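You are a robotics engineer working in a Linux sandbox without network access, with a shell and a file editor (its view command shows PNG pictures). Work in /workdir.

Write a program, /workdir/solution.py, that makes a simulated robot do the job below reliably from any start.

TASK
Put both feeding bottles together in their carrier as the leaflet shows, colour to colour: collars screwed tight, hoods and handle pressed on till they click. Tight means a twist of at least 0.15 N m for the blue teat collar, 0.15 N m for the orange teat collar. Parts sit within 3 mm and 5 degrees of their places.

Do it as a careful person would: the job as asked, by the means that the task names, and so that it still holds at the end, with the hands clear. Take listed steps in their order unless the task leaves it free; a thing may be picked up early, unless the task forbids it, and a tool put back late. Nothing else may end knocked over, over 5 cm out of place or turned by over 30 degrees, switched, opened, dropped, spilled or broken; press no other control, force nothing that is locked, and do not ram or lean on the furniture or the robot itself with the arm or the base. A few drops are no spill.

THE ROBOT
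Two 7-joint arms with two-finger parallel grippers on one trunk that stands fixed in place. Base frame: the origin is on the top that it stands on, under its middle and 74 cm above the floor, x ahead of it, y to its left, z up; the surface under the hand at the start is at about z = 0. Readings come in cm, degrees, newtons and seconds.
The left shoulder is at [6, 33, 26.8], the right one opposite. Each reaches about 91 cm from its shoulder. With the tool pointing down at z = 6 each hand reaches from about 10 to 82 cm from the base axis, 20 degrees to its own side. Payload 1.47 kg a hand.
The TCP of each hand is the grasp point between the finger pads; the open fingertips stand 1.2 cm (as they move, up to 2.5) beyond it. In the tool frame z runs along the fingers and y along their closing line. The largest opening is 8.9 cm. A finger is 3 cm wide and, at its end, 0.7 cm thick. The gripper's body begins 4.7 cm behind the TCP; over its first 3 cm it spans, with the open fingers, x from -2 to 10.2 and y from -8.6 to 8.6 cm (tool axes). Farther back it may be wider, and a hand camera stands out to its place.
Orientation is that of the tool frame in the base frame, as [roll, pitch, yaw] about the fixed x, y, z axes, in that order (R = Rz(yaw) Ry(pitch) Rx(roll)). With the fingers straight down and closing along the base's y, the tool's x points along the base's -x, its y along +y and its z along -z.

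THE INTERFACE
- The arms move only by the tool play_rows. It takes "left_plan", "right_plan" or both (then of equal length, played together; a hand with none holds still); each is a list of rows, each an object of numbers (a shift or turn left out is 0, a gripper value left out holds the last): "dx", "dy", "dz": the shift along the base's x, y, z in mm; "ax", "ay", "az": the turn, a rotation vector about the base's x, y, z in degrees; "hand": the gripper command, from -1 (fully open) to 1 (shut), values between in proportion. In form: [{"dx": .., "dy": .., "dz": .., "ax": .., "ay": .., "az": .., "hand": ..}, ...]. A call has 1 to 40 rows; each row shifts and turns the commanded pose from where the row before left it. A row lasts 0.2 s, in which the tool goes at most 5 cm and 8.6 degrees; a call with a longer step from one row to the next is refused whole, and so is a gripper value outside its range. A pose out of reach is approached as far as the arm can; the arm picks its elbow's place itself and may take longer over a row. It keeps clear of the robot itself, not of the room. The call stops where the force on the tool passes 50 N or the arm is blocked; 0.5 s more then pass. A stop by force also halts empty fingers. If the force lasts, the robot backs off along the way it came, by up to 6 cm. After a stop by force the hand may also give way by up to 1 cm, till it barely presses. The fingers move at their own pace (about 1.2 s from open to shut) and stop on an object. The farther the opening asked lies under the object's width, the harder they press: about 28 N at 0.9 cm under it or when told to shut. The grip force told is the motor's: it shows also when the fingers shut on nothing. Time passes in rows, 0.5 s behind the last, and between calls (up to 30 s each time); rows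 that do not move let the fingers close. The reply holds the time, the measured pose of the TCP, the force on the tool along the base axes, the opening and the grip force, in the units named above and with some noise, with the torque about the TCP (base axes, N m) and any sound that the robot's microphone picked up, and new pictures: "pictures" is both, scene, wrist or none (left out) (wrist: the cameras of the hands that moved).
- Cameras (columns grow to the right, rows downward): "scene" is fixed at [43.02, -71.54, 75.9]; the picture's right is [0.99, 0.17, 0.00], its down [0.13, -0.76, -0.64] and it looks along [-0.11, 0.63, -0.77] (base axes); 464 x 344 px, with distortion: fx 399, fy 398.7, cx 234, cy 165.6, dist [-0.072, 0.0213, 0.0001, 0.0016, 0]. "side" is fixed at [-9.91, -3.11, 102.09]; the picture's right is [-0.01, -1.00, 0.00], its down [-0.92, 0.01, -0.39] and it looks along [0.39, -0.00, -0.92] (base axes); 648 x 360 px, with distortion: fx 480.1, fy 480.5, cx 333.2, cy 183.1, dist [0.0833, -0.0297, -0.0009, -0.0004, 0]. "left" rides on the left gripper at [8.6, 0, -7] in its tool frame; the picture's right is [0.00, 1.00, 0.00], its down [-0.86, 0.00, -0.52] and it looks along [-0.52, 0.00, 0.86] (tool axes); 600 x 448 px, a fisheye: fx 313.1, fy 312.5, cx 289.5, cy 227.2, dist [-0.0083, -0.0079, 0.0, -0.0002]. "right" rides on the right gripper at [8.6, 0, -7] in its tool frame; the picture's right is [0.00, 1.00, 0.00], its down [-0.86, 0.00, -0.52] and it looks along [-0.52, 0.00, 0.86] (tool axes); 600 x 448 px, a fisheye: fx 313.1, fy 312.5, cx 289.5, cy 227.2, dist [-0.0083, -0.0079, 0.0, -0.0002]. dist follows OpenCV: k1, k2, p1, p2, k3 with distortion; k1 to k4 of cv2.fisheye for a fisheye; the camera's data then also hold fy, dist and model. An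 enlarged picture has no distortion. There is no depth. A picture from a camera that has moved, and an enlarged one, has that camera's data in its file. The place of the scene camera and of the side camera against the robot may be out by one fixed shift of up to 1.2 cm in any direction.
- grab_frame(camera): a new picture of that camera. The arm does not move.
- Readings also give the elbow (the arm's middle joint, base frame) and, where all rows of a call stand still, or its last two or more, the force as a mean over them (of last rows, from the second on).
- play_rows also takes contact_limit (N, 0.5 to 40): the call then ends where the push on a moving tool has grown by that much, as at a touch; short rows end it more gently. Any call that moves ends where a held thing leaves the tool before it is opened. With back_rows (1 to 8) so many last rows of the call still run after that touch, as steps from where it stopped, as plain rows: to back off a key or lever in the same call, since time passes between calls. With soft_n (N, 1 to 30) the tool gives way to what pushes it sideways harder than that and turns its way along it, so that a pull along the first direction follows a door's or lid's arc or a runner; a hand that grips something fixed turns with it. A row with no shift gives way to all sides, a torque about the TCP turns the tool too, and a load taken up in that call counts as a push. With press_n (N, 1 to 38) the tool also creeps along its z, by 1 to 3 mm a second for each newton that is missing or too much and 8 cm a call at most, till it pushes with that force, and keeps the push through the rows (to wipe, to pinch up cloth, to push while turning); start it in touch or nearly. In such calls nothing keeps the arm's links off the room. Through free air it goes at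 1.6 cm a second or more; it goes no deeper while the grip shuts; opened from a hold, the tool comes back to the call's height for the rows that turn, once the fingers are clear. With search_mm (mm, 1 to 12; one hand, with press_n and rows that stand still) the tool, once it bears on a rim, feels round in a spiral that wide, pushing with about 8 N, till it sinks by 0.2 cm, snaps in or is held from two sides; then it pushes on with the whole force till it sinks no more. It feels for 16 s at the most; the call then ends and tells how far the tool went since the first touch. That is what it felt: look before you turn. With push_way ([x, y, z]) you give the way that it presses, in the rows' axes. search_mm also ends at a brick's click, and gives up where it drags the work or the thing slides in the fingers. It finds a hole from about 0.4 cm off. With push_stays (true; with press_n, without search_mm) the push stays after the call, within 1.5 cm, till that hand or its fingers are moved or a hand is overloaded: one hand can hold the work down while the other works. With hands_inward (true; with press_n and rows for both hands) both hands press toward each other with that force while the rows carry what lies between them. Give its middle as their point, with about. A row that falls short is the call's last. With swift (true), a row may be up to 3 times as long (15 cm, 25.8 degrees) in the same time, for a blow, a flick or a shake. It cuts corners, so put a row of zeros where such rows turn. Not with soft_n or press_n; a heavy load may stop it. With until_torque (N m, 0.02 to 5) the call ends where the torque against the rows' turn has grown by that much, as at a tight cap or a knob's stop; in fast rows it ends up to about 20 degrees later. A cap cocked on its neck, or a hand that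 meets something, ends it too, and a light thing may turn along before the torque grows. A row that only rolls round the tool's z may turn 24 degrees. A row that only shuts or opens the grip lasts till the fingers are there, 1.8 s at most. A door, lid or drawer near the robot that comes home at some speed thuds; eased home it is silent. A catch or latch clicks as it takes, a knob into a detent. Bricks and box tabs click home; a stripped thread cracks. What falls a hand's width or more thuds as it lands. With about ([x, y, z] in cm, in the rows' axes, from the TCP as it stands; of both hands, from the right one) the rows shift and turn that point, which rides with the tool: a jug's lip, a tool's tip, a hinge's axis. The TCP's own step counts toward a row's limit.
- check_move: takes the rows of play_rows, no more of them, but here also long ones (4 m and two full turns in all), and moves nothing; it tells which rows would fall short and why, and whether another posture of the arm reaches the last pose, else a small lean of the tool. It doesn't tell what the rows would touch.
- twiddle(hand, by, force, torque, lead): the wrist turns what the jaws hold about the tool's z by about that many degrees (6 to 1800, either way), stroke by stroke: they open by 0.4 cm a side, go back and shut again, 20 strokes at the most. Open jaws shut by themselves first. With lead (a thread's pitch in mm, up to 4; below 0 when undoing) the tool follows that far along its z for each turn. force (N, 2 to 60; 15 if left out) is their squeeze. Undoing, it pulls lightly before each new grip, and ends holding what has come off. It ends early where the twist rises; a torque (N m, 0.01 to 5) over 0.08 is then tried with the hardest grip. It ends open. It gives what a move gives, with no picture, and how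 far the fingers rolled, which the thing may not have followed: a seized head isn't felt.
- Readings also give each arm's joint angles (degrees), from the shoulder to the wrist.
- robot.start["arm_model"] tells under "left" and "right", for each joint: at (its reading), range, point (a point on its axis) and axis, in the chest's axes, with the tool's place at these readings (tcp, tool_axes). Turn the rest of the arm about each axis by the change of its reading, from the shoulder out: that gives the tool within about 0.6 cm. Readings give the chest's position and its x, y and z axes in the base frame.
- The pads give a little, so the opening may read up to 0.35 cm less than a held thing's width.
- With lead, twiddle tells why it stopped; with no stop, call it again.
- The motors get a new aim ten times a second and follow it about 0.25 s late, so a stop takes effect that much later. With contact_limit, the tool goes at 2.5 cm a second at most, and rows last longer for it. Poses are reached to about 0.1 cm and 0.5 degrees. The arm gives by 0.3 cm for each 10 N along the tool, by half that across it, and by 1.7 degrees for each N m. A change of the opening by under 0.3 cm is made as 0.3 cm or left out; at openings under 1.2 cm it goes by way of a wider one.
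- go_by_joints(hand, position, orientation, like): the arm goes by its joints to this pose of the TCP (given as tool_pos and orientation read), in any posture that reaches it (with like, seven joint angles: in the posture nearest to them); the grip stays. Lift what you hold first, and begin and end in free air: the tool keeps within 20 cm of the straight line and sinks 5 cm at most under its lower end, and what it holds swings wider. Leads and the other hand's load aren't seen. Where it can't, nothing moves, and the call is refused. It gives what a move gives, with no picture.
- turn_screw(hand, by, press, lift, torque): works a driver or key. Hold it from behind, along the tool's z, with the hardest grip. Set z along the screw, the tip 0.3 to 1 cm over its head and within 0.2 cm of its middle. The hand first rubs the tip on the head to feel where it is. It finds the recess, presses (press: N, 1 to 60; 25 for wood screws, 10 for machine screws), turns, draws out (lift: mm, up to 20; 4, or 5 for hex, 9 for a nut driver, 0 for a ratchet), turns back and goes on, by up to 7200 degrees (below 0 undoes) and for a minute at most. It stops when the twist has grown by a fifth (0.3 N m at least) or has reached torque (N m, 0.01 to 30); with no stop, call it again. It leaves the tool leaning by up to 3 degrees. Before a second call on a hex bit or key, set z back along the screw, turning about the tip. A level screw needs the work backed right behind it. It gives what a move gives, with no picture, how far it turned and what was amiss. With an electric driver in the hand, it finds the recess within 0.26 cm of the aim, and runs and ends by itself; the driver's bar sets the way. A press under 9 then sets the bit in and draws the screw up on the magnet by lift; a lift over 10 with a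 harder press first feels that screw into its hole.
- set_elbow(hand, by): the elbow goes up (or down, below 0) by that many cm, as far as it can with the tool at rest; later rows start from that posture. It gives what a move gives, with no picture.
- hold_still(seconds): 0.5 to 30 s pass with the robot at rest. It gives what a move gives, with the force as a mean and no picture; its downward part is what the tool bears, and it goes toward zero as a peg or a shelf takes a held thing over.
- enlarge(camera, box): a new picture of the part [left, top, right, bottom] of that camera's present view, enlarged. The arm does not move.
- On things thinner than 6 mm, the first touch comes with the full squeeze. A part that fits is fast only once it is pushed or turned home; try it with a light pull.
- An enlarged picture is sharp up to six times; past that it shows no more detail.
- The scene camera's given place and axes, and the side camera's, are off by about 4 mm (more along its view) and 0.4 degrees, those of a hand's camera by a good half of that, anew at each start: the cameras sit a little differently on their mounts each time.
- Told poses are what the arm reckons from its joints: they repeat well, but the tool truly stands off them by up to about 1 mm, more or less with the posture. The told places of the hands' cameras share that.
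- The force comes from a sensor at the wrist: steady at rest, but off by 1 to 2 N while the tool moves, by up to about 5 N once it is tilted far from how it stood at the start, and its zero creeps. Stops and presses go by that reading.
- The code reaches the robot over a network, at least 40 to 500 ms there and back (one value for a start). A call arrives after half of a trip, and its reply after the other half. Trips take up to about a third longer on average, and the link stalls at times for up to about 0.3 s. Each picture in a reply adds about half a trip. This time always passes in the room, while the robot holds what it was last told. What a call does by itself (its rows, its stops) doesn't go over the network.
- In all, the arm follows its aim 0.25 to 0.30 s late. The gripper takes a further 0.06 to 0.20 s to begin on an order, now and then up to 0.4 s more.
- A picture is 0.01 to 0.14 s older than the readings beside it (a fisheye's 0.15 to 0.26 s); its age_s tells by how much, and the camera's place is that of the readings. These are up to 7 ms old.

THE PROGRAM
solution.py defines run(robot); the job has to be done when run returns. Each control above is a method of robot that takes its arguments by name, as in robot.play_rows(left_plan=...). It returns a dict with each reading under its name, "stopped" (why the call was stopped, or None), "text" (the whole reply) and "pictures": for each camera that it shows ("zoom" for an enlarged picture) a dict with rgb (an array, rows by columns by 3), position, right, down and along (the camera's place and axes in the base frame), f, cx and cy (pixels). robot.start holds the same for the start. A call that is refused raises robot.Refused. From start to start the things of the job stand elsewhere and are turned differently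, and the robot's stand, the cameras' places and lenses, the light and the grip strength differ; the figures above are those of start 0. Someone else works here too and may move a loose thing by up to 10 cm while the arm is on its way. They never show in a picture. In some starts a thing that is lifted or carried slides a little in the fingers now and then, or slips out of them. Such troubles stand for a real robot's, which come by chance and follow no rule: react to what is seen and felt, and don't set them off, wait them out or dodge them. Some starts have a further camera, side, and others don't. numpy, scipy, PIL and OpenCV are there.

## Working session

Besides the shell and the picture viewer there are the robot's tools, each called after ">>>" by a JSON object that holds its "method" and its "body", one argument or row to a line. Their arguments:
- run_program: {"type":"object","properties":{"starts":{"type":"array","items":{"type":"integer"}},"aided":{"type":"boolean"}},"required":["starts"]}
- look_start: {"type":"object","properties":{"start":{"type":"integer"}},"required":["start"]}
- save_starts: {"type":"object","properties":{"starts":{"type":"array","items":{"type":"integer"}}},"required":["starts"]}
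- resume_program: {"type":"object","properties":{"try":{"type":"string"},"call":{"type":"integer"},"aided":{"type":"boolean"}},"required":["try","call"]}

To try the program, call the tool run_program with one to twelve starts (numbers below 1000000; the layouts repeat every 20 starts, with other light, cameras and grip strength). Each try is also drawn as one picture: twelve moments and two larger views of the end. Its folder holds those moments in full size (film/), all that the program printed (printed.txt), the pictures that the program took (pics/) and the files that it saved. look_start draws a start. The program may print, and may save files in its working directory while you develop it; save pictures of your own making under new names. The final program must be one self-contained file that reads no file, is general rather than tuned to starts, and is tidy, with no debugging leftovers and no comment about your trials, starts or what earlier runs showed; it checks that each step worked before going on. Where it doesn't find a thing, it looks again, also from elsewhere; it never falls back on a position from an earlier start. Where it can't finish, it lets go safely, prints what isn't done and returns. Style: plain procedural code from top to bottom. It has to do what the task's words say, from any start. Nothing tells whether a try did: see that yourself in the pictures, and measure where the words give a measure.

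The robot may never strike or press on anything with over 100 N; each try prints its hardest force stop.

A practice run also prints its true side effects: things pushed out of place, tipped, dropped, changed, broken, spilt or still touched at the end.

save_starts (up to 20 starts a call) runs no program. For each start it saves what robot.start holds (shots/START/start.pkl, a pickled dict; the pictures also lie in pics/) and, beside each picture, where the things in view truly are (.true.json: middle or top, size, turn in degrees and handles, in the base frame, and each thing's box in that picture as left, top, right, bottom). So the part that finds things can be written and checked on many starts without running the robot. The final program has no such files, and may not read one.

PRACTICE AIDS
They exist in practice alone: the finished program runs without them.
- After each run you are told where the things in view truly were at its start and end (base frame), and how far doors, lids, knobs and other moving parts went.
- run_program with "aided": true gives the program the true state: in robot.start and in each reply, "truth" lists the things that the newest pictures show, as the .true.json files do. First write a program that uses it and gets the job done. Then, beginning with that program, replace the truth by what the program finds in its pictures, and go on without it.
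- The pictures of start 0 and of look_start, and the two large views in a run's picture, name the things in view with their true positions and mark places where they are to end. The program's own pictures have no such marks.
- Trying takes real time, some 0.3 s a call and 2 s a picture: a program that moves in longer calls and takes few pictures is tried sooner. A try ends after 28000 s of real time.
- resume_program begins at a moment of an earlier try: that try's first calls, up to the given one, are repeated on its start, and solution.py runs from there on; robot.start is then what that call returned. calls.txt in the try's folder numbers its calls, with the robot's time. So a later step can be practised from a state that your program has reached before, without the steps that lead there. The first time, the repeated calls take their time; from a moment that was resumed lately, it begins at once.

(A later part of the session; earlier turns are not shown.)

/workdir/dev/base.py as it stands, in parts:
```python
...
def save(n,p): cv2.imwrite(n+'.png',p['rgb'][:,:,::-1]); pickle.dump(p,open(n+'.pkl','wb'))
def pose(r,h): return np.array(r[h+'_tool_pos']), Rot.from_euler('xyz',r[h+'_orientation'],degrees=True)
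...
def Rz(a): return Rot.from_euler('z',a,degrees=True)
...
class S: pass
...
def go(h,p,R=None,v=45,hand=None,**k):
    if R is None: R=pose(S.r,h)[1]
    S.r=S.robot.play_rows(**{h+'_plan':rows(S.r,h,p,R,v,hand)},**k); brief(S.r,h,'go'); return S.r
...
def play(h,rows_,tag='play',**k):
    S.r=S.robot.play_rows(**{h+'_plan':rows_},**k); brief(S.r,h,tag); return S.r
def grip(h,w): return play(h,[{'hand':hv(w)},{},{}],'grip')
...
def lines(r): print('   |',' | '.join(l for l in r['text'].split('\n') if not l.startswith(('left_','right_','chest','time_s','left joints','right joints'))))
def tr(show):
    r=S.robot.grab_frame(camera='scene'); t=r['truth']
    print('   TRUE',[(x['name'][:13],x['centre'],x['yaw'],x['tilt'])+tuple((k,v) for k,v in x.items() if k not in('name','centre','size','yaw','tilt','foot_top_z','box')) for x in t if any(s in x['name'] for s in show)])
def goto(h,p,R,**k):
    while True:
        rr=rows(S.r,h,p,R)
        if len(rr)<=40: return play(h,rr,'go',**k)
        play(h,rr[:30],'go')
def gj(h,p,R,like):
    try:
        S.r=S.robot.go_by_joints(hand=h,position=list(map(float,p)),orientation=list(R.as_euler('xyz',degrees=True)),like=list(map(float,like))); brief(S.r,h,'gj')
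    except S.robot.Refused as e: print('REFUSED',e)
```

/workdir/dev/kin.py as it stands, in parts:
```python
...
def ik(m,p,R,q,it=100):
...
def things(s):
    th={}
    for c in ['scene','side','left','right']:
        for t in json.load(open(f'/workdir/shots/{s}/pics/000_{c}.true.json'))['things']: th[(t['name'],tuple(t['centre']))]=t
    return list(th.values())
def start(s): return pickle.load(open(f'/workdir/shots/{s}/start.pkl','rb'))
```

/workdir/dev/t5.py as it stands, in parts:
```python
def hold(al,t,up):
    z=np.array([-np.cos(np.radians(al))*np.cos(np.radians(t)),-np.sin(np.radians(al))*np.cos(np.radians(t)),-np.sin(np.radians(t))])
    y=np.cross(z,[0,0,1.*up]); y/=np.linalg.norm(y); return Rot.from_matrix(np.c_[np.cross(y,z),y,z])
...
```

View /workdir/tmp/leaf_s.png

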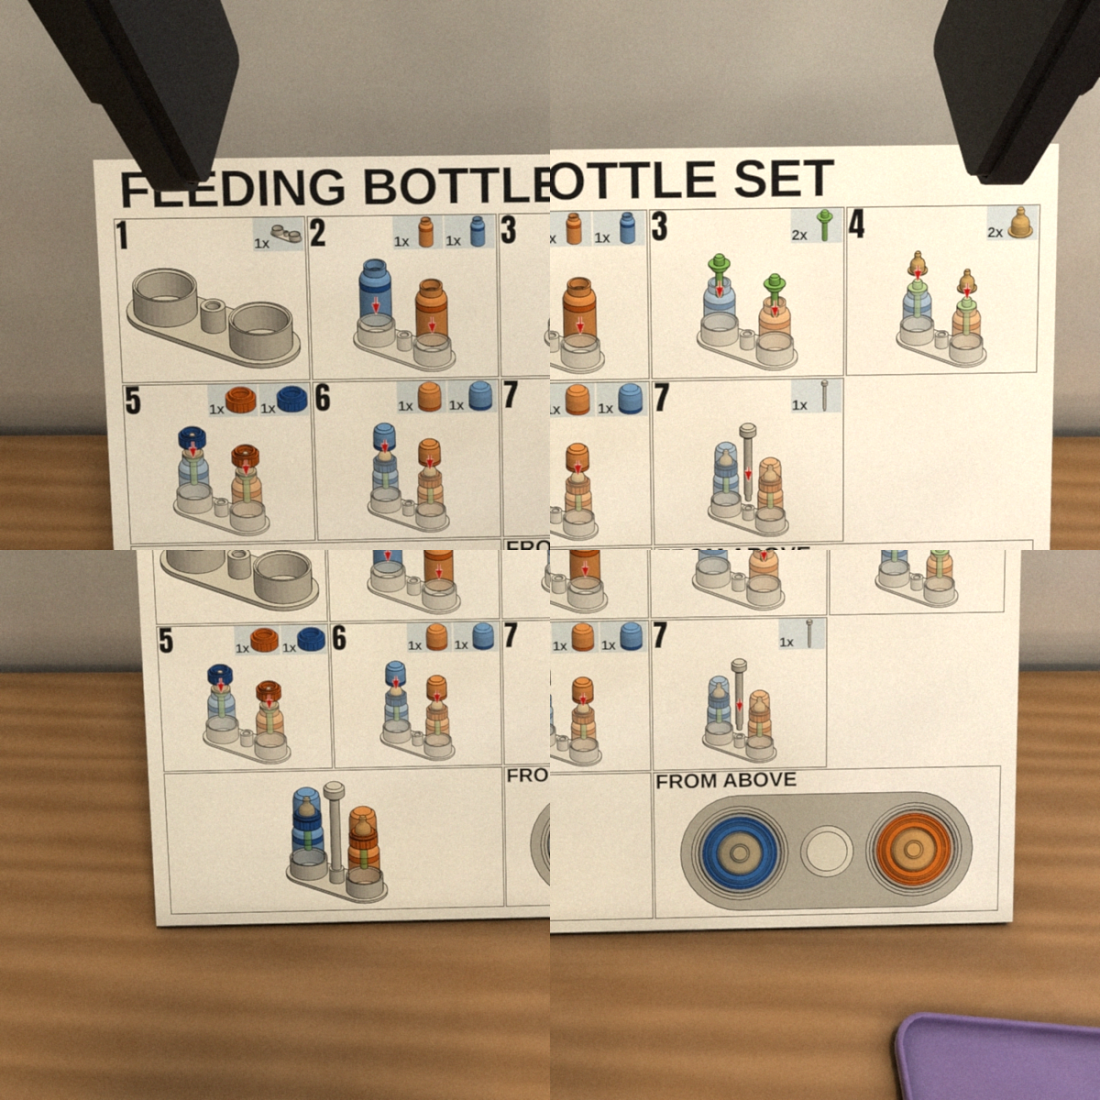

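```bash
cd /workdir && tail -8 runs/006_start0/calls.txt | cut -c1-200; tail -5 runs/007_start0/calls.txt | cut -c1-200; tail -c 1800 runs/006_start0/printed.txt; cat dev/t3.py; python3 - <<'E'
import sys; sys.path.insert(0,'dev')
from kin import *
s=start(0); print(s['arm_model']['left']); print(s['arm_model']['right']['range'])
for i in range(20):
    T=things(i); d={t['name']:t for t in T}
    c=d['bottle carrier']; l=d['bottle leaflet']; s=start(i)
    print(i,'car',c['centre'][:2],c['yaw'],c['foot_top_z'][0],'leaf',l['centre'][:2],l['yaw'],'trays',d['green drying tray']['centre'][:2],d['green drying tray']['yaw'],d['purple drying tray']['centre'][:2],d['purple drying tray']['yaw'],'handle',d.get('carrier handle',{}).get('centre'),s['chest position'])
E
```

```text
111 203.3 s play_rows
112 203.7 s grab_frame
113 205.8 s play_rows
114 206.2 s grab_frame
115 208.3 s play_rows
116 208.6 s grab_frame
117 210.8 s play_rows
118 211.1 s grab_frame
153 287.1 s grab_frame
154 291.5 s play_rows
155 291.9 s grab_frame
156 295.9 s play_rows
157 296.1 s grab_frame
]  
   | 
   TRUE [('bottle carrie', [27.1, -0.2, 1.7], -7.0, 0), ('blue feeding ', [32.6, -0.9, 5.8], -46.0, 0), ('blue teat col', [32.6, -0.8, 12.1], 101.0, 0)]
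play t=200.9 right [32.69, -0.83, 13.17] [-179.8, -0.2, 120.1] F [-1.03, -1.06, 4.94] T [-0.07, 0.05, 0.01] w 4.68 24.0 J [103.8, -3.0, -53.4, 136.1, -2.9, 45.9, -67.6]  
   | 
   TRUE [('bottle carrie', [27.0, -0.2, 1.7], -7.0, 0), ('blue feeding ', [32.6, -0.8, 5.8], -62.0, 0), ('blue teat col', [32.6, -0.8, 11.7], 41.0, 0)]
play t=203.3 right [32.64, -0.79, 13.12] [180.0, -0.1, 59.9] F [-1.46, -1.41, 5.44] T [-0.1, 0.08, 0.02] w 4.68 24.2 J [97.8, -2.8, -47.2, 136.4, -2.8, 45.4, -7.4]  
   | 
   TRUE [('bottle carrie', [27.0, -0.1, 1.7], -7.0, 0), ('blue feeding ', [32.6, -0.8, 5.8], -63.0, 0), ('blue teat col', [32.6, -0.7, 11.6], -19.0, 0)]
play t=205.8 right [32.65, -0.79, 13.06] [-179.9, -0.3, -0.1] F [-0.98, -0.63, 5.73] T [-0.05, -0.02, 0.02] w 4.68 23.7 J [92.4, -2.5, -41.9, 136.5, -2.6, 45.1, 52.5]  
   | 
   TRUE [('bottle carrie', [27.0, -0.1, 1.7], -7.0, 0), ('blue feeding ', [32.6, -0.8, 5.8], -64.0, 0), ('blue teat col', [32.7, -0.8, 11.6], -79.0, 0)]
play t=208.3 right [32.69, -0.82, 13.0] [-180.0, 0.0, -59.9] F [-0.64, 0.03, 5.16] T [-0.03, 0.0, 0.01] w 4.68 23.9 J [87.7, -2.0, -37.3, 136.2, -1.7, 45.4, 111.6]  
   | 
   TRUE [('bottle carrie', [27.0, -0.1, 1.7], -7.0, 0), ('blue feeding ', [32.7, -0.8, 5.8], -65.0, 0), ('blue teat col', [32.7, -0.8, 11.5], -139.0, 0)]
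play t=210.8 right [32.66, -0.79, 12.95] [-180.0, -0.1, -120.1] F [-0.53, -0.37, 5.81] T [-0.02, 0.05, 0.0] w 4.68 23.7 J [83.6, -1.8, -33.2, 136.2, -1.4, 45.4, 171.6]  
   | 
   TRUE [('bottle carrie', [27.0, -0.1, 1.7], -7.0, 0), ('blue feeding ', [32.6, -0.8, 5.8], -65.0, 0), ('blue teat col', [32.6, -0.8, 11.4], 161.0, 0)]
def run(robot):
    S.robot=robot; S.r=robot.start
    W=['blue f','blue t','le carrier']
    for k in range(3):
        grip('right',6)
        play('right',[{'az':20}]*15+[{}]*2)
        play('right',[{'hand':1},{},{}])
        for i in range(5):
            play('right',[{'az':-10}]*6+[{}]*3,press_n=15,until_torque=0.2); tr(W)
            if S.r['stopped']: return
{'at': [38.82, -17.21, -15.03, 124.57, -4.61, 72.14, -154.07], 'range': [[-175.0, 175.0], [-116.0, 118.0], [-175.0, 175.0], [-3.0, 181.0], [-175.0, 175.0], [-95.0, 178.0], [-175.0, 175.0]], 'point': [[6.0, 33.0, 0.0], [6.0, 33.0, 0.0], [-0.75, 38.43, 27.99], [3.87, 36.46, 29.49], [35.61, 21.77, 26.34], [35.61, 21.77, 26.34], [42.45, 18.46, 16.64]], 'axis': [[0.0, 0.0, -1.0], [0.6269, 0.7791, 0.0], [0.2305, -0.1855, -0.9552], [0.4124, 0.9078, -0.0767], [-0.8565, 0.4151, 0.3067], [0.436, 0.9, -0.0003], [0.0002, 0.0002, 1.0]], 'slides': [False, False, False, False, False, False, False], 'tcp': [42.45, 18.45, 1.66], 'tool_axes': [[-1.0, -0.0013, 0.0002], [-0.0013, 1.0, -0.0002], [-0.0002, -0.0002, -1.0]]}
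[[-175.0, 175.0], [-116.0, 118.0], [-175.0, 175.0], [-3.0, 181.0], [-175.0, 175.0], [-95.0, 178.0], [-175.0, 175.0]]
0 car [27.1, -0.2] -7.0 0.0 leaf [60.8, -11.7] -89.0 trays [31.2, 28.4] -66.0 [32.0, -36.6] -95.0 handle [39.3, -45.8, 9.7] [0.02, 0.01, 26.8]
1 car [32.2, 2.7] 56.0 0.0 leaf [62.5, 6.0] -90.0 trays [32.6, 40.7] -98.0 [35.4, -27.4] -94.0 handle [42.7, -36.5, 9.7] [0.0, 0.01, 26.79]
2 car [38.8, -2.6] -22.0 0.0 leaf [62.5, 1.0] -90.0 trays [32.0, 31.5] -63.0 [34.9, -30.5] -102.0 handle [41.0, -40.5, 9.7] [0.01, 0.02, 26.8]
3 car [32.4, 13.3] -4.0 0.0 leaf [62.4, 12.6] -89.0 trays [34.0, 46.6] -78.0 [33.0, -20.9] -91.0 handle [40.9, -29.6, 9.7] [-0.01, 0.01, 26.8]Traceback (most recent call last):
  File "<stdin>", line 7, in <module>
KeyError: 'purple drying tray'
```

```bash
cd /workdir && python3 - <<'E'
import sys; sys.path.insert(0,'dev')
from kin import *
for i in range(20):
    T=things(i)+things(i+20); d={t['name']:t for t in T}
    g=lambda n: (d[n]['centre'][:2],d[n]['yaw']) if n in d else None
    print(i,'car',g('bottle carrier'),'leaf',g('bottle leaflet'),'G',g('green drying tray'),'P',g('purple drying tray'),'H',g('carrier handle')[0] if g('carrier handle') else None, 'maxx',max(t['centre'][0] for t in T if 'leaf' not in t['name']), 'near',min((round(float(np.hypot(t['centre'][0]-6,abs(t['centre'][1])-33)),1),t['name']) for t in T if 'tray' not in t['name']))
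E
cat > dev/t6.py <<'E'
def shot(cam,name):
    save(name,S.robot.grab_frame(camera=cam)['pictures'][cam])
def run(robot):
    S.robot=robot; S.r=robot.start
    W=['blue f','blue t','le carrier']
    B=np.array([32.65,-0.8])
    grip('right',6.2); play('right',[{'dz':5},{},{}]); p=pose(S.r,'right')[0]
    go('right',[*B,13.0])
    play('right',[{'az':20}]*15+[{}]*2)
    play('right',[{'hand':1},{},{}])
    play('right',[{'az':-15}]*20+[{}]*3,press_n=6); tr(W)
    grip('right',7); play('right',[{'dz':30}]*3+[{}]*2)
    go('right',[*B,26])
    R=hold(80,15,1); z=R.apply([0,0,1]); P=np.array([*B,6.2])-1.2*z
    m=robot.arm if hasattr(robot,'arm') else None
    gj('left',P-10*z+[0,0,18],R,[57,19,-28,140,100,81,-160])
    play('left',[{'hand':-1},{}])
    goto('left',P-10*z,R,pictures='both'); goto('left',P-3*z,R); go('left',P,R,v=10,contact_limit=6,pictures='both')
    grip('left',4.0); tr(W)
    go('right',[*B,22],Rz(-240)*D) if 0 else None
    play('right',[{'az':-10}]*0+[{}])
    print(S.r['right_joint angles'])
    play('right',[{'az':20}]*0+[{}],pictures='both')
E
python3 - <<'E'
import sys; sys.path.insert(0,'/workdir/dev')
from kin import *
exec(open('/workdir/dev/t5.py').read().split('def shot')[0])
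s=start(0); m=s['arm_model']['left']
for az in (60,80,100):
  R=hold(az,15,1); z=R.apply([0,0,1]); P=np.array([32.65,-0.8,6.2])-1.2*z
  for p in (P-10*z+[0,0,18],P-10*z,P):
    q=ik(m,p,R.as_matrix(),[57,19,-28,140,100,81,-160]); print(az,p.round(1),None if q is None else q.round(0))
E
```

```text
0 car ([27.1, -0.2], -7.0) leaf ([60.8, -11.7], -89.0) G ([31.2, 28.4], -66.0) P ([32.0, -36.6], -95.0) H [39.3, -45.8] maxx 40.0 near (15.2, 'blue bottle hood')
1 car ([32.2, 2.7], 56.0) leaf ([62.5, 6.0], -90.0) G ([32.6, 40.7], -98.0) P ([35.4, -27.4], -94.0) H [42.7, -36.5] maxx 43.3 near (17.9, 'orange teat collar')
2 car ([38.8, -2.5], -22.0) leaf ([62.5, 1.0], -90.0) G ([32.0, 31.5], -63.0) P ([34.9, -30.5], -102.0) H [41.0, -40.5] maxx 42.8 near (15.8, 'blue bottle hood')
3 car ([32.4, 13.3], -4.0) leaf ([62.4, 12.5], -89.0) G ([34.0, 46.5], -78.0) P ([33.0, -21.0], -91.0) H [40.8, -29.6] maxx 41.8 near (19.6, 'blue teat collar')
4 car ([24.5, 5.6], 125.0) leaf ([57.5, 1.0], -90.0) G ([29.9, 34.1], -100.0) P None H [37.2, -41.1] maxx 38.2 near (14.0, 'orange bottle hood')
5 car ([38.7, -7.9], -29.0) leaf ([62.5, -4.0], -90.0) G ([35.9, 30.0], -99.0) P ([33.7, -36.0], -99.0) H [40.3, -45.7] maxx 44.1 near (20.6, 'blue teat collar')
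6 car ([31.7, 2.5], -22.0) leaf ([61.3, 4.2], -88.0) G ([33.0, 31.1], -104.0) P ([31.8, -25.8], -88.0) H [40.1, -34.0] maxx 41.7 near (18.1, 'blue teat collar')
7 car ([27.7, 1.2], 86.0) leaf ([56.0, 1.9], -91.0) G ([30.0, 41.6], -98.0) P ([28.1, -24.7], -92.0) H [35.7, -33.5] maxx 38.0 near (13.9, 'blue teat collar')
8 car ([27.8, 9.7], 95.0) leaf ([62.5, 6.0], -90.0) G ([34.9, 39.0], -102.0) P ([34.2, -23.4], -73.0) H [44.4, -29.2] maxx 44.4 near (19.7, 'orange teat collar')
9 car ([28.9, 6.8], 139.0) leaf ([55.8, 7.8], -86.0) G ([28.2, 35.0], -89.0) P ([28.8, -32.6], -96.0) H [35.9, -41.9] maxx 36.8 near (15.2, 'blue teat collar')
10 car ([30.4, -2.4], -37.0) leaf ([60.6, -7.5], -93.0) G ([34.7, 31.0], -94.0) P ([32.8, -29.4], -80.0) H [42.2, -36.4] maxx 42.7 near (19.9, 'orange bottle hood')
11 car ([33.6, 2.4], 95.0) leaf ([60.7, 3.6], -89.0) G ([32.8, 33.8], -96.0) P ([32.9, -31.4], -95.0) H [40.1, -40.6] maxx 40.9 near (18.9, 'blue teat collar')
12 car ([35.3, 19.7], 178.0) leaf ([62.6, 11.4], -90.0) G ([31.4, 40.0], -88.0) P ([33.3, -24.3], -100.0) H [39.7, -34.1] maxx 41.2 near (17.6, 'orange teat collar')
13 car ([23.6, 3.0], -166.0) leaf ([57.5, 1.0], -90.0) G ([29.3, 31.3], -86.0) P ([30.4, -31.6], -101.0) H [36.6, -41.5] maxx 38.3 near (15.5, 'blue bottle hood')
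14 car ([35.9, -2.3], -159.0) leaf ([61.4, 7.6], -87.0) G ([32.5, 35.8], -83.0) P ([33.5, -30.2], -95.0) H [40.7, -39.4] maxx 41.5 near (19.2, 'blue teat collar')
15 car ([22.6, -7.0], -22.0) leaf ([57.5, -9.0], -90.0) G ([27.9, 19.3], -101.0) P ([28.9, -41.2], -73.0) H [39.0, -47.1] maxx 39.0 near (13.8, 'orange bottle hood')
16 car ([29.7, -3.8], 8.0) leaf ([62.3, -4.4], -89.0) G ([32.6, 27.2], -65.0) P ([35.1, -37.7], -100.0) H [41.5, -47.5] maxx 43.0 near (16.6, 'blue bottle hood')
17 car ([26.7, -4.3], -23.0) leaf ([61.9, -5.0], -88.0) G ([33.3, 30.6], -105.0) P ([33.4, -32.9], -75.0) H [43.4, -39.1] maxx 43.4 near (18.5, 'orange bottle hood')
18 car ([27.7, 0.6], -33.0) leaf ([61.5, 2.5], -91.0) G ([31.4, 38.2], -84.0) P ([34.5, -28.7], -81.0) H [43.7, -35.8] maxx 43.7 near (18.5, 'orange teat collar')
19 car ([35.5, -2.8], -161.0) leaf ([58.9, -1.2], -84.0) G ([34.1, 37.0], -93.0) P ([31.9, -29.2], -91.0) H [39.7, -37.8] maxx 42.1 near (18.1, 'blue teat collar')
60 [38.1  8.6 27.1] [  45.    7.  -43.  125.   64.  103. -139.]
60 [38.1  8.6  9.1] [  39.   36.  -37.  124.   73.  103. -163.]
60 [33.2  0.2  6.5] [  49.   35.  -31.  130.   84.   94. -163.]
80 [34.5  9.9 27.1] [  46.  -23.  -42.  151.   65.   72. -129.]
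80 [34.5  9.9  9.1] [  43.   22.  -40.  147.   84.   91. -166.]
80 [32.9  0.3  6.5] [  51.   26.  -31.  146.  102.   85. -166.]
100 [30.8  9.9 27.1] [  40.  -54.  -27.  173.   75.   43. -118.]
100 [30.8  9.9  9.1] [  47.    6.  -41.  168.  104.   77. -171.]
100 [32.4  0.3  6.5] [  56.   18.  -27.  158.  128.   78. -170.]
```

```bash
cd /workdir && cat > dev/t6.py <<'E'
def hold(al,t,up):
    z=np.array([-np.cos(np.radians(al))*np.cos(np.radians(t)),-np.sin(np.radians(al))*np.cos(np.radians(t)),-np.sin(np.radians(t))])
    y=np.cross(z,[0,0,1.*up]); y/=np.linalg.norm(y); return Rot.from_matrix(np.c_[np.cross(y,z),y,z])
def cam(az): return Rot.from_euler('xyz',[180,0,az],degrees=True)
def run(robot):
    S.robot=robot; S.r=robot.start
    W=['blue f','blue t','le carrier']
    B=np.array([32.65,-0.8])
    grip('right',6.2); play('right',[{'dz':8},{},{}])
    play('right',[{'az':20}]*15+[{}]*2)
    go('right',[*B,13.0],cam(180))
    play('right',[{'hand':1},{},{}])
    play('right',[{'az':-15}]*20+[{}]*3,press_n=6); tr(W)
    grip('right',7); play('right',[{'dz':30}]*3+[{}]*2)
    go('right',[*B,26],cam(-60))
    R=hold(80,15,1); z=R.apply([0,0,1]); P=np.array([*B,6.2])-1.2*z
    print('tool x',R.apply([1,0,0]))
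    gj('left',P-10*z+[0,0,18],R,[46,-23,-42,151,65,72,-129])
    play('left',[{'hand':-1},{}])
    goto('left',P-10*z,R,pictures='both'); goto('left',P-3*z,R); go('left',P,R,v=10,contact_limit=6,pictures='both')
    grip('left',4.0); tr(W)
    go('right',[*B,17],pictures='both')
    go('right',[*B,12.8],v=10,contact_limit=6,pictures='both')
    for k in range(3):
        play('right',[{'hand':1},{},{}])
        for i in range(6):
            play('right',[{'az':-2}]*5+[{}]*3,until_torque=0.2); tr(W); print('      L',S.r['left_torque'],S.r['left_ft_force'])
            if S.r['stopped'] or abs(S.r['right_torque'][2])>0.25: break
        grip('right',6.2); tr(W)
        if i<5: break
        go('right',[*B,12.8],cam(-60))
    play('right',[{'dz':30}]*4+[{}]*2,pictures='both'); grip('left',8); tr(W)
    goto('left',P-10*z,R); tr(W)
E
cat dev/base.py dev/t6.py > solution.py
```

```text
(no output)
```

>>> {"method": "resume_program", "body": {
  "try": "006_start0",
  "call": 118,
  "aided": true
}}

```text
start 0: the program ran to its end; ended at 268 s after 29 calls; force stops 0; side effects: none; picture: runs/011_start0/film.png
truly, at the start (base frame, cm): bottle carrier middle [27.1, -0.2, 1.7], turned -7.0 degrees; blue feeding bottle middle [34.4, 38.5, 5.7], turned -66.0 degrees; vent tube middle [38.5, 31.6, 4.6], turned 114.0 degrees; teat middle [34.4, 21.1, 2.5], turned 114.0 degrees; orange feeding bottle middle [31.3, -44.6, 5.7], turned -95.0 degrees; vent tube middle [40.0, -37.3, 4.6], turned 85.0 degrees; teat middle [32.7, -28.6, 2.5], turned 85.0 degrees; blue teat collar middle [23.5, -42.9, 1.6], turned 85.0 degrees; blue bottle hood middle [21.1, 31.6, 2.7], turned 114.0 degrees; orange teat collar middle [26.7, 18.7, 1.6], turned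 114.0 degrees; orange bottle hood middle [24.7, -28.9, 2.7], turned 85.0 degrees; carrier handle middle [39.3, -45.8, 9.7], turned 85.0 degrees; bottle leaflet middle [60.8, -11.7, 13.3], turned -89.0 degrees; green drying tray middle [31.2, 28.4, 3.0], turned -66.0 degrees; purple drying tray middle [32.0, -36.6, 3.0], turned -95.0 degrees
truly, at the end (base frame, cm): bottle carrier middle [27.1, 0.0, 1.7], turned -7.0 degrees; blue feeding bottle middle [32.6, -0.7, 5.8], turned -92.0 degrees; teat middle [32.7, -0.7, 13.4], turned 89.0 degrees; orange feeding bottle middle [21.6, 0.6, 5.8], turned -130.0 degrees; vent tube middle [21.6, 0.6, 8.8], turned 125.0 degrees; teat middle [21.6, 0.7, 13.4], turned 66.0 degrees; blue teat collar middle [32.6, -0.7, 11.1], turned -144.0 degrees; blue bottle hood middle [21.1, 31.6, 2.7], turned 114.0 degrees; orange teat collar middle [26.7, 18.8, 1.6], turned 114.0 degrees; orange bottle hood middle [24.7, -28.9, 2.7], turned 85.0 degrees; carrier handle middle [39.3, -45.8, 9.7], turned 85.0 degrees; green drying tray middle [31.2, 28.4, 3.0], turned -66.0 degrees; bottle leaflet middle [60.8, -11.7, 13.3], turned -89.0 degrees; purple drying tray middle [32.0, -36.6, 3.0], turned -95.0 degrees
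, -0.08, 0.2] w 8.83 0.1 J [55.2, 27.1, -34.4, 145.7, 103.1, 87.0, -165.4]  
grip t=248.8 left [32.9, 0.33, 6.6] [-179.9, -74.8, -100.0] F [-1.61, -2.24, 2.24] T [0.31, -0.11, 0.19] w 5.11 27.2 J [55.4, 26.7, -34.5, 145.7, 103.0, 86.5, -165.0]  
   TRUE [('bottle carrie', [27.1, 0.0, 1.7], -7.0, 0), ('blue feeding ', [32.7, -0.7, 5.8], -91.0, 0), ('blue teat col', [32.7, -0.7, 11.1], -139.0, 0)]
go t=250.8 right [32.7, -0.83, 17.08] [180.0, 0.0, -59.9] F [-0.04, 0.53, -0.79] T [0.03, -0.05, 0.0] w 6.96 0.0 J [77.2, -6.4, -26.4, 133.2, -3.6, 52.5, 113.1]  
go t=254.1 right [32.64, -0.83, 12.67] [180.0, 0.0, -59.9] F [-0.22, -0.25, -0.14] T [0.05, -0.03, 0.0] w 6.96 0.0 J [76.6, -1.5, -26.1, 136.6, -1.0, 44.7, 111.1]  
play t=256.4 right [32.64, -0.77, 12.72] [-179.7, 0.0, -60.0] F [1.29, 0.19, 0.0] T [-0.28, 0.05, -0.03] w 4.68 27.4 J [76.6, -1.7, -26.1, 136.7, -1.2, 44.5, 111.3]  
play t=258.1 right [32.67, -0.73, 12.72] [-179.8, 0.1, -64.5] F [2.0, 0.8, 0.1] T [0.09, -0.13, -0.09] w 4.68 27.1 J [76.2, -1.6, -25.7, 136.6, -1.0, 44.5, 115.7] STOP stopped in row 3 (right hand): the torque grew by the amount asked; the commanded pose is now the measured one 
   TRUE [('bottle carrie', [27.1, 0.0, 1.7], -7.0, 0), ('blue feeding ', [32.6, -0.7, 5.8], -91.0, 0), ('blue teat col', [32.6, -0.7, 11.1], -144.0, 0)]
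      L [0.26, -0.15, 0.26] [-3.5, -3.0, 3.4]
grip t=260.4 right [32.66, -0.73, 12.72] [-179.8, 0.1, -64.5] F [-0.07, -0.04, -0.05] T [0.05, -0.04, 0.0] w 6.19 0.1 J [76.2, -1.6, -25.7, 136.6, -0.9, 44.6, 115.6]  
   TRUE [('bottle carrie', [27.1, 0.0, 1.7], -7.0, 0), ('blue feeding ', [32.6, -0.7, 5.8], -92.0, 0), ('blue teat col', [32.6, -0.7, 11.1], -144.0, 0)]
play t=262.8 right [32.64, -0.76, 24.76] [-179.8, 0.1, -64.5] F [-0.38, -0.36, 0.14] T [0.05, 0.0, 0.0] w 6.19 0.1 J [74.2, -11.5, -22.2, 125.1, -4.7, 65.4, 118.8]  
grip t=265.1 left [32.8, 0.33, 6.59] [179.8, -75.0, -100.2] F [-1.72, -2.54, 1.24] T [0.26, -0.08, 0.17] w 7.99 0.1 J [55.2, 27.0, -34.5, 145.5, 102.5, 87.0, -165.1]  
   TRUE [('bottle carrie', [27.1, 0.0, 1.7], -7.0, 0), ('blue feeding ', [32.6, -0.7, 5.8], -92.0, 0), ('blue teat col', [32.6, -0.7, 11.1], -144.0, 0)]
go t=267.3 left [34.56, 9.88, 9.15] [-179.7, -74.9, -100.4] F [-1.98, -1.66, 1.86] T [0.29, -0.1, 0.21] w 7.99 0.0 J [47.1, 23.5, -45.0, 146.9, 85.2, 92.6, -165.7]  
   TRUE [('bottle carrie', [27.1, 0.0, 1.7], -7.0, 0), ('blue feeding ', [32.6, -0.7, 5.8], -92.0, 0), ('blue teat col', [32.6, -0.7, 11.1], -144.0, 0)]
```

```bash
cd /workdir && cut -c1-330 runs/011_start0/printed.txt | head -22; ls runs/011_start0/pics | tail -20; cat dev/pm.py
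```

```text
grip t=213.4 right [32.67, -0.8, 12.96] [180.0, -0.2, -120.3] F [0.0, -0.12, 0.11] T [0.06, -0.02, 0.0] w 6.19 0.0 J [83.6, -1.8, -33.2, 136.2, -1.5, 45.4, 171.8]  
play t=214.8 right [32.65, -0.84, 13.4] [180.0, -0.2, -119.8] F [-0.05, -0.16, -0.09] T [0.04, 0.01, 0.0] w 6.19 0.2 J [83.5, -2.5, -33.0, 136.0, -2.0, 46.3, 171.7]  
play t=219.1 right [32.55, -0.87, 13.4] [179.8, -0.3, -179.7] F [-0.08, -0.16, -0.1] T [0.03, -0.02, -0.01] w 6.19 0.1 J [92.5, -3.1, -42.1, 136.3, -2.4, 46.1, -128.2]  
go t=220.5 right [32.7, -0.81, 13.04] [-179.7, -0.2, 179.8] F [-0.05, -0.11, -0.12] T [0.01, -0.02, -0.01] w 6.19 0.0 J [92.5, -2.0, -42.0, 136.0, -1.9, 45.8, -128.0]  
play t=222.5 right [32.7, -0.81, 13.05] [-179.7, -0.2, 179.8] F [-0.04, -0.07, 0.13] T [0.03, -0.01, 0.0] w 4.75 27.2 J [92.5, -2.0, -42.0, 136.0, -1.9, 45.9, -128.0]  
play t=228.0 right [32.77, -0.69, 12.71] [-179.9, 0.3, -120.1] F [-0.39, -0.92, 5.81] T [-0.07, -0.01, 0.0] w 4.75 27.0 J [74.2, -1.3, -23.8, 136.5, -0.9, 44.5, 171.1]  
   TRUE [('bottle carrie', [27.1, 0.0, 1.7], -7.0, 0), ('blue feeding ', [32.7, -0.7, 5.8], -91.0, 0), ('blue teat col', [32.7, -0.7, 11.1], -139.0, 0)]
grip t=230.8 right [32.75, -0.68, 12.73] [-179.9, 0.3, -120.2] F [-0.12, -0.11, -0.06] T [0.05, -0.02, 0.0] w 6.96 0.1 J [74.2, -1.4, -23.7, 136.5, -0.9, 44.5, 171.2]  
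play t=232.7 right [32.7, -0.79, 21.35] [-179.9, 0.1, -120.2] F [-0.4, -0.37, 0.25] T [-0.01, -0.01, 0.0] w 6.96 0.0 J [72.7, -9.5, -21.4, 129.0, -4.1, 59.8, 173.8]  
go t=235.5 right [32.62, -0.78, 25.97] [180.0, 0.0, -59.9] F [-0.05, -0.09, -0.13] T [0.05, -0.03, 0.0] w 6.96 0.1 J [79.0, -12.4, -26.3, 123.4, -5.9, 67.8, 115.4]  
tool x [-0.04494346 -0.254887    0.96592583]
gj t=238.0 left [34.53, 9.82, 27.03] [179.0, -74.8, -99.1] F [-1.7, -2.5, 1.6] T [0.32, -0.09, 0.18] w 4.61 0.1 J [45.5, -22.7, -41.4, 150.6, 64.7, 72.8, -129.0]  
play t=239.8 left [34.51, 9.84, 27.1] [180.0, -75.2, -100.0] F [-1.64, -2.49, 1.67] T [0.31, -0.08, 0.16] w 8.83 0.1 J [45.5, -22.7, -41.7, 150.7, 65.0, 73.1, -129.6]  
go t=242.1 left [34.48, 9.84, 9.09] [179.5, -74.7, -99.6] F [-1.61, -2.33, 1.29] T [0.31, -0.09, 0.2] w 8.83 0.1 J [47.3, 23.3, -45.0, 147.0, 85.2, 92.3, -165.4]  
go t=244.0 left [33.39, 3.21, 7.25] [-179.6, -75.2, -100.4] F [-1.83, -2.98, 1.46] T [0.32, -0.09, 0.22] w 8.83 0.1 J [51.7, 25.5, -36.5, 146.6, 97.6, 88.2, -165.8]  
go t=246.4 left [32.87, 0.31, 6.54] [-179.6, -75.2, -100.3] F [-1.81, -2.37, 1.42] T [0.27, -0.08, 0.2] w 8.83 0.1 J [55.2, 27.1, -34.4, 145.7, 103.1, 87.0, -165.4]  
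grip t=248.8 left [32.9, 0.33, 6.6] [-179.9, -74.8, -100.0] F [-1.61, -2.24, 2.24] T [0.31, -0.11, 0.19] w 5.11 27.2 J [55.4, 26.7, -34.5, 145.7, 103.0, 86.5, -165.0]  
   TRUE [('bottle carrie', [27.1, 0.0, 1.7], -7.0, 0), ('blue feeding ', [32.7, -0.7, 5.8], -91.0, 0), ('blue teat col', [32.7, -0.7, 11.1], -139.0, 0)]
go t=250.8 right [32.7, -0.83, 17.08] [180.0, 0.0, -59.9] F [-0.04, 0.53, -0.79] T [0.03, -0.05, 0.0] w 6.96 0.0 J [77.2, -6.4, -26.4, 133.2, -3.6, 52.5, 113.1]  
go t=254.1 right [32.64, -0.83, 12.67] [180.0, 0.0, -59.9] F [-0.22, -0.25, -0.14] T [0.05, -0.03, 0.0] w 6.96 0.0 J [76.6, -1.5, -26.1, 136.6, -1.0, 44.7, 111.1]  
play t=256.4 right [32.64, -0.77, 12.72] [-179.7, 0.0, -60.0] F [1.29, 0.19, 0.0] T [-0.28, 0.05, -0.03] w 4.68 27.4 J [76.6, -1.7, -26.1, 136.7, -1.2, 44.5, 111.3]  
play t=258.1 right [32.67, -0.73, 12.72] [-179.8, 0.1, -64.5] F [2.0, 0.8, 0.1] T [0.09, -0.13, -0.09] w 4.68 27.1 J [76.2, -1.6, -25.7, 136.6, -1.0, 44.5, 115.7] STOP stopped in row 3 (right hand): the torque grew by the amount asked; the commanded pose is now the measured one 
170_right.json
170_right.png
170_scene.json
170_scene.png
171_right.json
171_right.png
171_scene.json
171_scene.png
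174_scene.json
174_scene.png
176_scene.json
176_scene.png
177_right.json
177_right.png
177_scene.json
177_scene.png
179_scene.json
179_scene.png
181_scene.json
181_scene.png
import sys,cv2,numpy as np,pickle
out=sys.argv[1]; cols=int(sys.argv[2]); s=float(sys.argv[3]); t=[]
for f in sys.argv[4:]:
    im=pickle.load(open(f,'rb'))['rgb'][:,:,::-1].copy(); im=cv2.resize(im,None,fx=s,fy=s,interpolation=cv2.INTER_AREA); cv2.putText(im,f[5:-4],(4,14),0,0.45,(0,255,255),1); t.append(im)
while len(t)%cols: t.append(t[0]*0)
cv2.imwrite(out,np.vstack([np.hstack(t[i:i+cols]) for i in range(0,len(t),cols)]))
```

```bash
cd /workdir/runs/011_start0 && ls pics | grep png | tr '\n' ' '; cat ../../dev/mont.py | head -12; ls film
```

```text
151_scene.png 159_scene.png 165_left.png 165_scene.png 167_left.png 167_scene.png 169_scene.png 170_right.png 170_scene.png 171_right.png 171_scene.png 174_scene.png 176_scene.png 177_right.png 177_scene.png 179_scene.png 181_scene.png import sys,cv2,numpy as np
out=sys.argv[1]; cols=int(sys.argv[2]); size=int(sys.argv[3]); ims=[]
for f in sys.argv[4:]:
    im=cv2.imread(f); s=size/max(im.shape[:2]); im=cv2.resize(im,None,fx=s,fy=s,interpolation=cv2.INTER_AREA if s<1 else cv2.INTER_CUBIC)
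    ims.append((cv2.convertScaleAbs(im,alpha=1.35),f))
H=max(i.shape[0] for i,_ in ims); W=max(i.shape[1] for i,_ in ims); t=[]
for im,f in ims:
    c=np.zeros((H,W,3),np.uint8); c[:im.shape[0],:im.shape[1]]=im; cv2.putText(c,f.split('/')[-1][:-4],(4,14),0,0.45,(0,255,255),1); t.append(c)
while len(t)%cols: t.append(t[0]*0)
cv2.imwrite(out,np.vstack([np.hstack(t[i:i+cols]) for i in range(0,len(t),cols)]))
00_211s.png
01_211s.png
02_228s.png
03_242s.png
04_246s.png
05_249s.png
06_254s.png
07_258s.png
08_261s.png
09_263s.png
10_268s.png
11_268s.png
```

```bash
cd /workdir/runs/011_start0 && python3 ../../dev/mont.py ../../tmp/m.png 3 600 pics/165_left.png pics/167_left.png pics/170_right.png pics/171_right.png pics/171_scene.png film/07_258s.png
```

```text
(no output)
```

View /workdir/tmp/m.png

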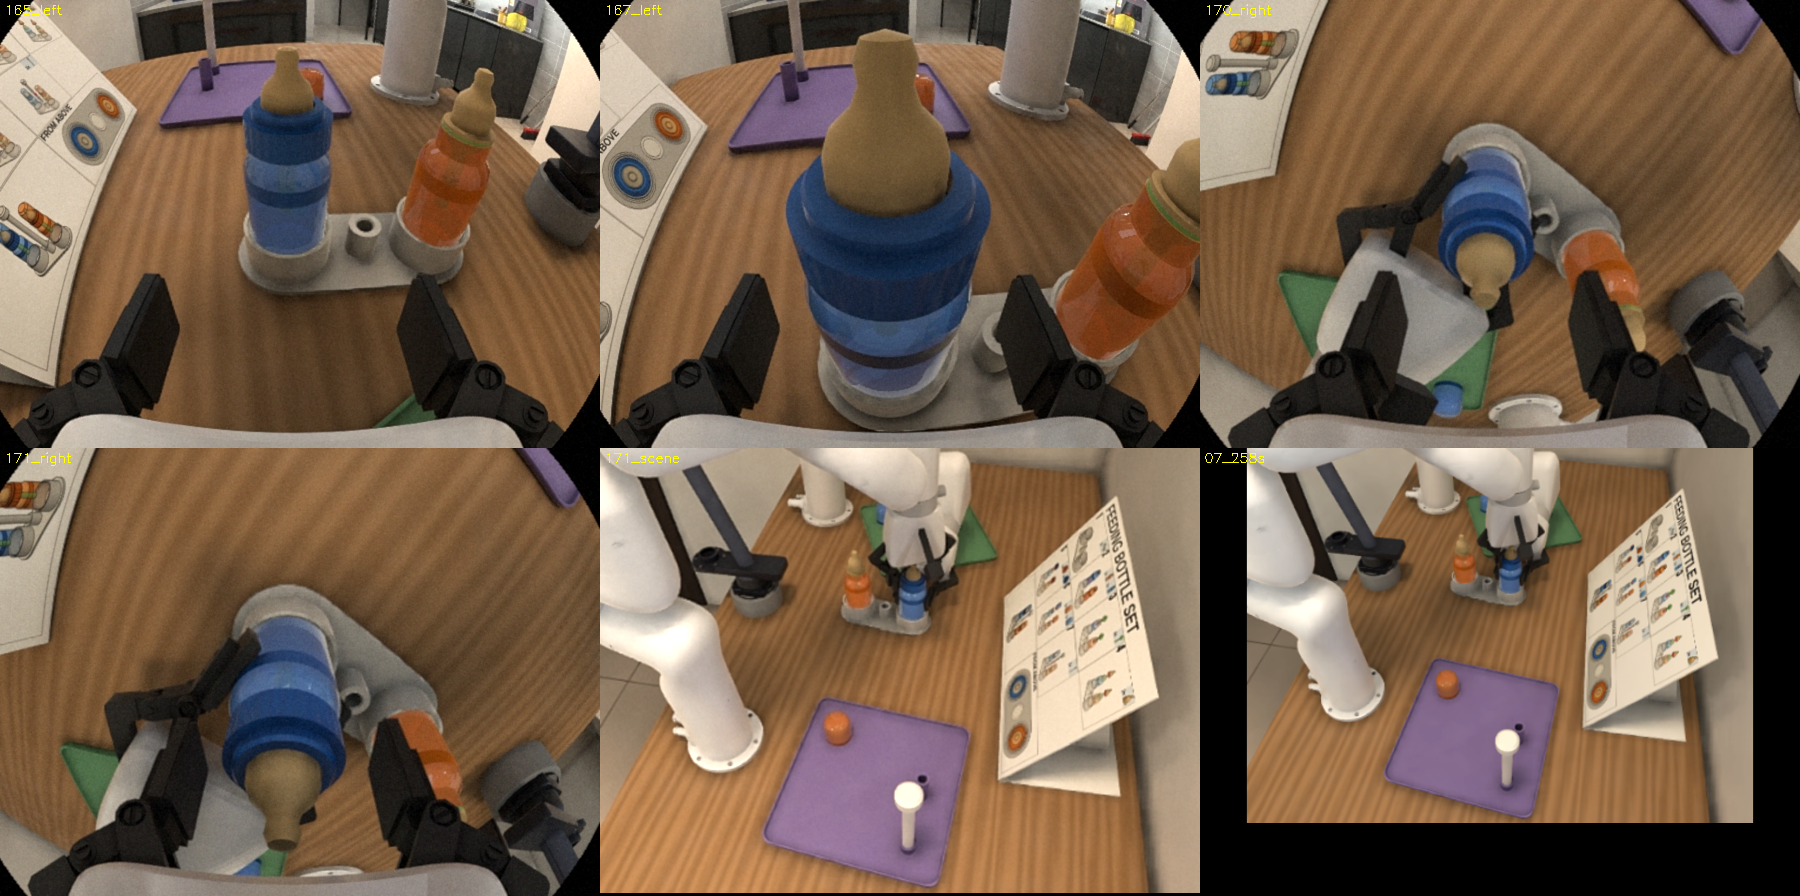

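```bash
cd /workdir && tail -12 runs/011_start0/calls.txt | tr '\n' ';'; cat > dev/t7.py <<'E'
def cam(az): return Rot.from_euler('xyz',[180,0,az],degrees=True)
def run(robot):
    import sys
    sys.stdout=open('log.txt','w')
    S.robot=robot; S.r=robot.start
    W=['blue f','blue t','le carrier']
    B=np.array([32.65,-0.75])
    for i in range(14):
        S.r=robot.play_rows(right_plan=[{'az':-1.5}]+[{}]*4); r=S.r
        print(i,r['right_orientation'][2],r['right_torque'],r['left_torque'],[l for l in r['text'].split('\n') if 'ound' in l or 'heard' in l]); tr(W[:2])
        if r['right_torque'][2]>0.55: break
    print(r['text'])
    grip('right',6.2); tr(W)
    play('right',[{'dz':30}]*4+[{}]*2); grip('left',8); play('left',[{'dx':5,'dy':30,'dz':10}]*3+[{'dz':40,'dy':30}]*5+[{}]*2)
    H=np.array([24.7,-28.9])
    goto('right',[*H,25],cam(0)); goto('right',[*H,8],cam(0)); go('right',[*H,0.4+1.5+2.33],v=10,contact_limit=6,pictures='wrist'); grip('right',3.6)
    go('right',[*H,26]); play('right',[{}],pictures='wrist'); goto('right',[*B,26],cam(0)); go('right',[*B,21],pictures='wrist')
    go('right',[*B,14],v=4,contact_limit=4,pictures='wrist'); tr(['hood']+W)
    for n in (8,12,16,20,26,32):
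        play('right',[{}]*6,press_n=n); lines(S.r); tr(['e bottle hood'])
    grip('right',6.5); play('right',[{'dz':30}]*4+[{}]*2,pictures='wrist'); tr(['hood']+W)
    H=np.array([39.3,-45.8]); C=np.array([27.1,0.0])
    goto('right',[*H,28],cam(180)); go('right',[*H,18.8-1.9+2.45],v=10,contact_limit=6,pictures='wrist'); grip('right',2.5)
    go('right',[*H,40]); goto('right',[*C,40],cam(90)); go('right',[*C,24],pictures='wrist')
    go('right',[*C,18],v=4,contact_limit=4,pictures='wrist'); tr(['handle']+W)
    for n in (8,12,16,20,26,32):
        play('right',[{}]*6,press_n=n); lines(S.r); tr(['handle'])
    grip('right',5.5); play('right',[{'dz':30}]*4+[{}]*2,pictures='both'); tr(['handle']+W)
    sys.stdout.close(); sys.stdout=sys.__stdout__
E
cat dev/base.py dev/t7.py > solution.py; grep -n "" runs/011_start0/calls.txt | sed -n '138,141p'
```

```text
136 250.8 s play_rows;137 254.1 s play_rows;138 256.4 s play_rows;139 258.1 s play_rows;140 258.4 s grab_frame;141 260.4 s play_rows;142 260.7 s grab_frame;143 262.8 s play_rows;144 265.1 s play_rows;145 265.4 s grab_frame;146 267.3 s play_rows;147 267.6 s grab_frame;138:138 256.4 s play_rows
139:139 258.1 s play_rows
140:140 258.4 s grab_frame
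141:141 260.4 s play_rows
```

>>> {"method": "resume_program", "body": {
  "try": "011_start0",
  "call": 138,
  "aided": true
}}

```text
start 0: the program crashed; ended at 347 s after 53 calls; force stops 0; side effects: feed handle is still touched; picture: runs/012_start0/film.png
truly, at the start (base frame, cm): bottle carrier middle [27.1, -0.2, 1.7], turned -7.0 degrees; blue feeding bottle middle [34.4, 38.5, 5.7], turned -66.0 degrees; vent tube middle [38.5, 31.6, 4.6], turned 114.0 degrees; teat middle [34.4, 21.1, 2.5], turned 114.0 degrees; orange feeding bottle middle [31.3, -44.6, 5.7], turned -95.0 degrees; vent tube middle [40.0, -37.3, 4.6], turned 85.0 degrees; teat middle [32.7, -28.6, 2.5], turned 85.0 degrees; blue teat collar middle [23.5, -42.9, 1.6], turned 85.0 degrees; blue bottle hood middle [21.1, 31.6, 2.7], turned 114.0 degrees; orange teat collar middle [26.7, 18.7, 1.6], turned 114.0 degrees; orange bottle hood middle [24.7, -28.9, 2.7], turned 85.0 degrees; carrier handle middle [39.3, -45.8, 9.7], turned 85.0 degrees; bottle leaflet middle [60.8, -11.7, 13.3], turned -89.0 degrees; green drying tray middle [31.2, 28.4, 3.0], turned -66.0 degrees; purple drying tray middle [32.0, -36.6, 3.0], turned -95.0 degrees
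truly, at the end (base frame, cm): bottle carrier middle [27.3, 0.2, 1.7], turned -7.0 degrees; blue feeding bottle middle [32.8, -0.4, 5.8], turned -95.0 degrees; teat middle [32.9, -0.5, 13.4], turned 84.0 degrees; orange feeding bottle middle [21.8, 0.9, 5.8], turned -130.0 degrees; vent tube middle [21.7, 0.9, 8.8], turned 125.0 degrees; teat middle [21.7, 0.9, 13.4], turned 66.0 degrees; blue teat collar middle [32.8, -0.4, 11.1], turned -151.0 degrees; blue bottle hood middle [21.1, 31.6, 2.7], turned 114.0 degrees; orange teat collar middle [26.7, 18.8, 1.6], turned 114.0 degrees; orange bottle hood middle [32.9, -0.4, 14.1], turned 81.0 degrees; carrier handle middle [32.1, -18.1, 30.2], turned 31.0 degrees; green drying tray middle [31.2, 28.4, 3.0], turned -66.0 degrees; bottle leaflet middle [60.8, -11.7, 13.3], turned -89.0 degrees; purple drying tray middle [32.0, -36.6, 3.0], turned -95.0 degrees
Traceback (most recent call last):
  File "solution.py", line 96, in run
    go('right',[*C,18],v=4,contact_limit=4,pictures='wrist'); tr(['handle']+W)
    ~~^^^^^^^^^^^^^^^^^^^^^^^^^^^^^^^^^^^^^^^^^^^^^^^^^^^^^^
  File "solution.py", line 20, in go
    S.r=S.robot.play_rows(**{h+'_plan':rows(S.r,h,p,R,v,hand)},**k); brief(S.r,h,'go'); return S.r
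        ~~~~~~~~~~~~~~~~~^^^^^^^^^^^^^^^^^^^^^^^^^^^^^^^^^^^^^^^^^^
Refused: the rows must be a list of 1 to 40 entries
```

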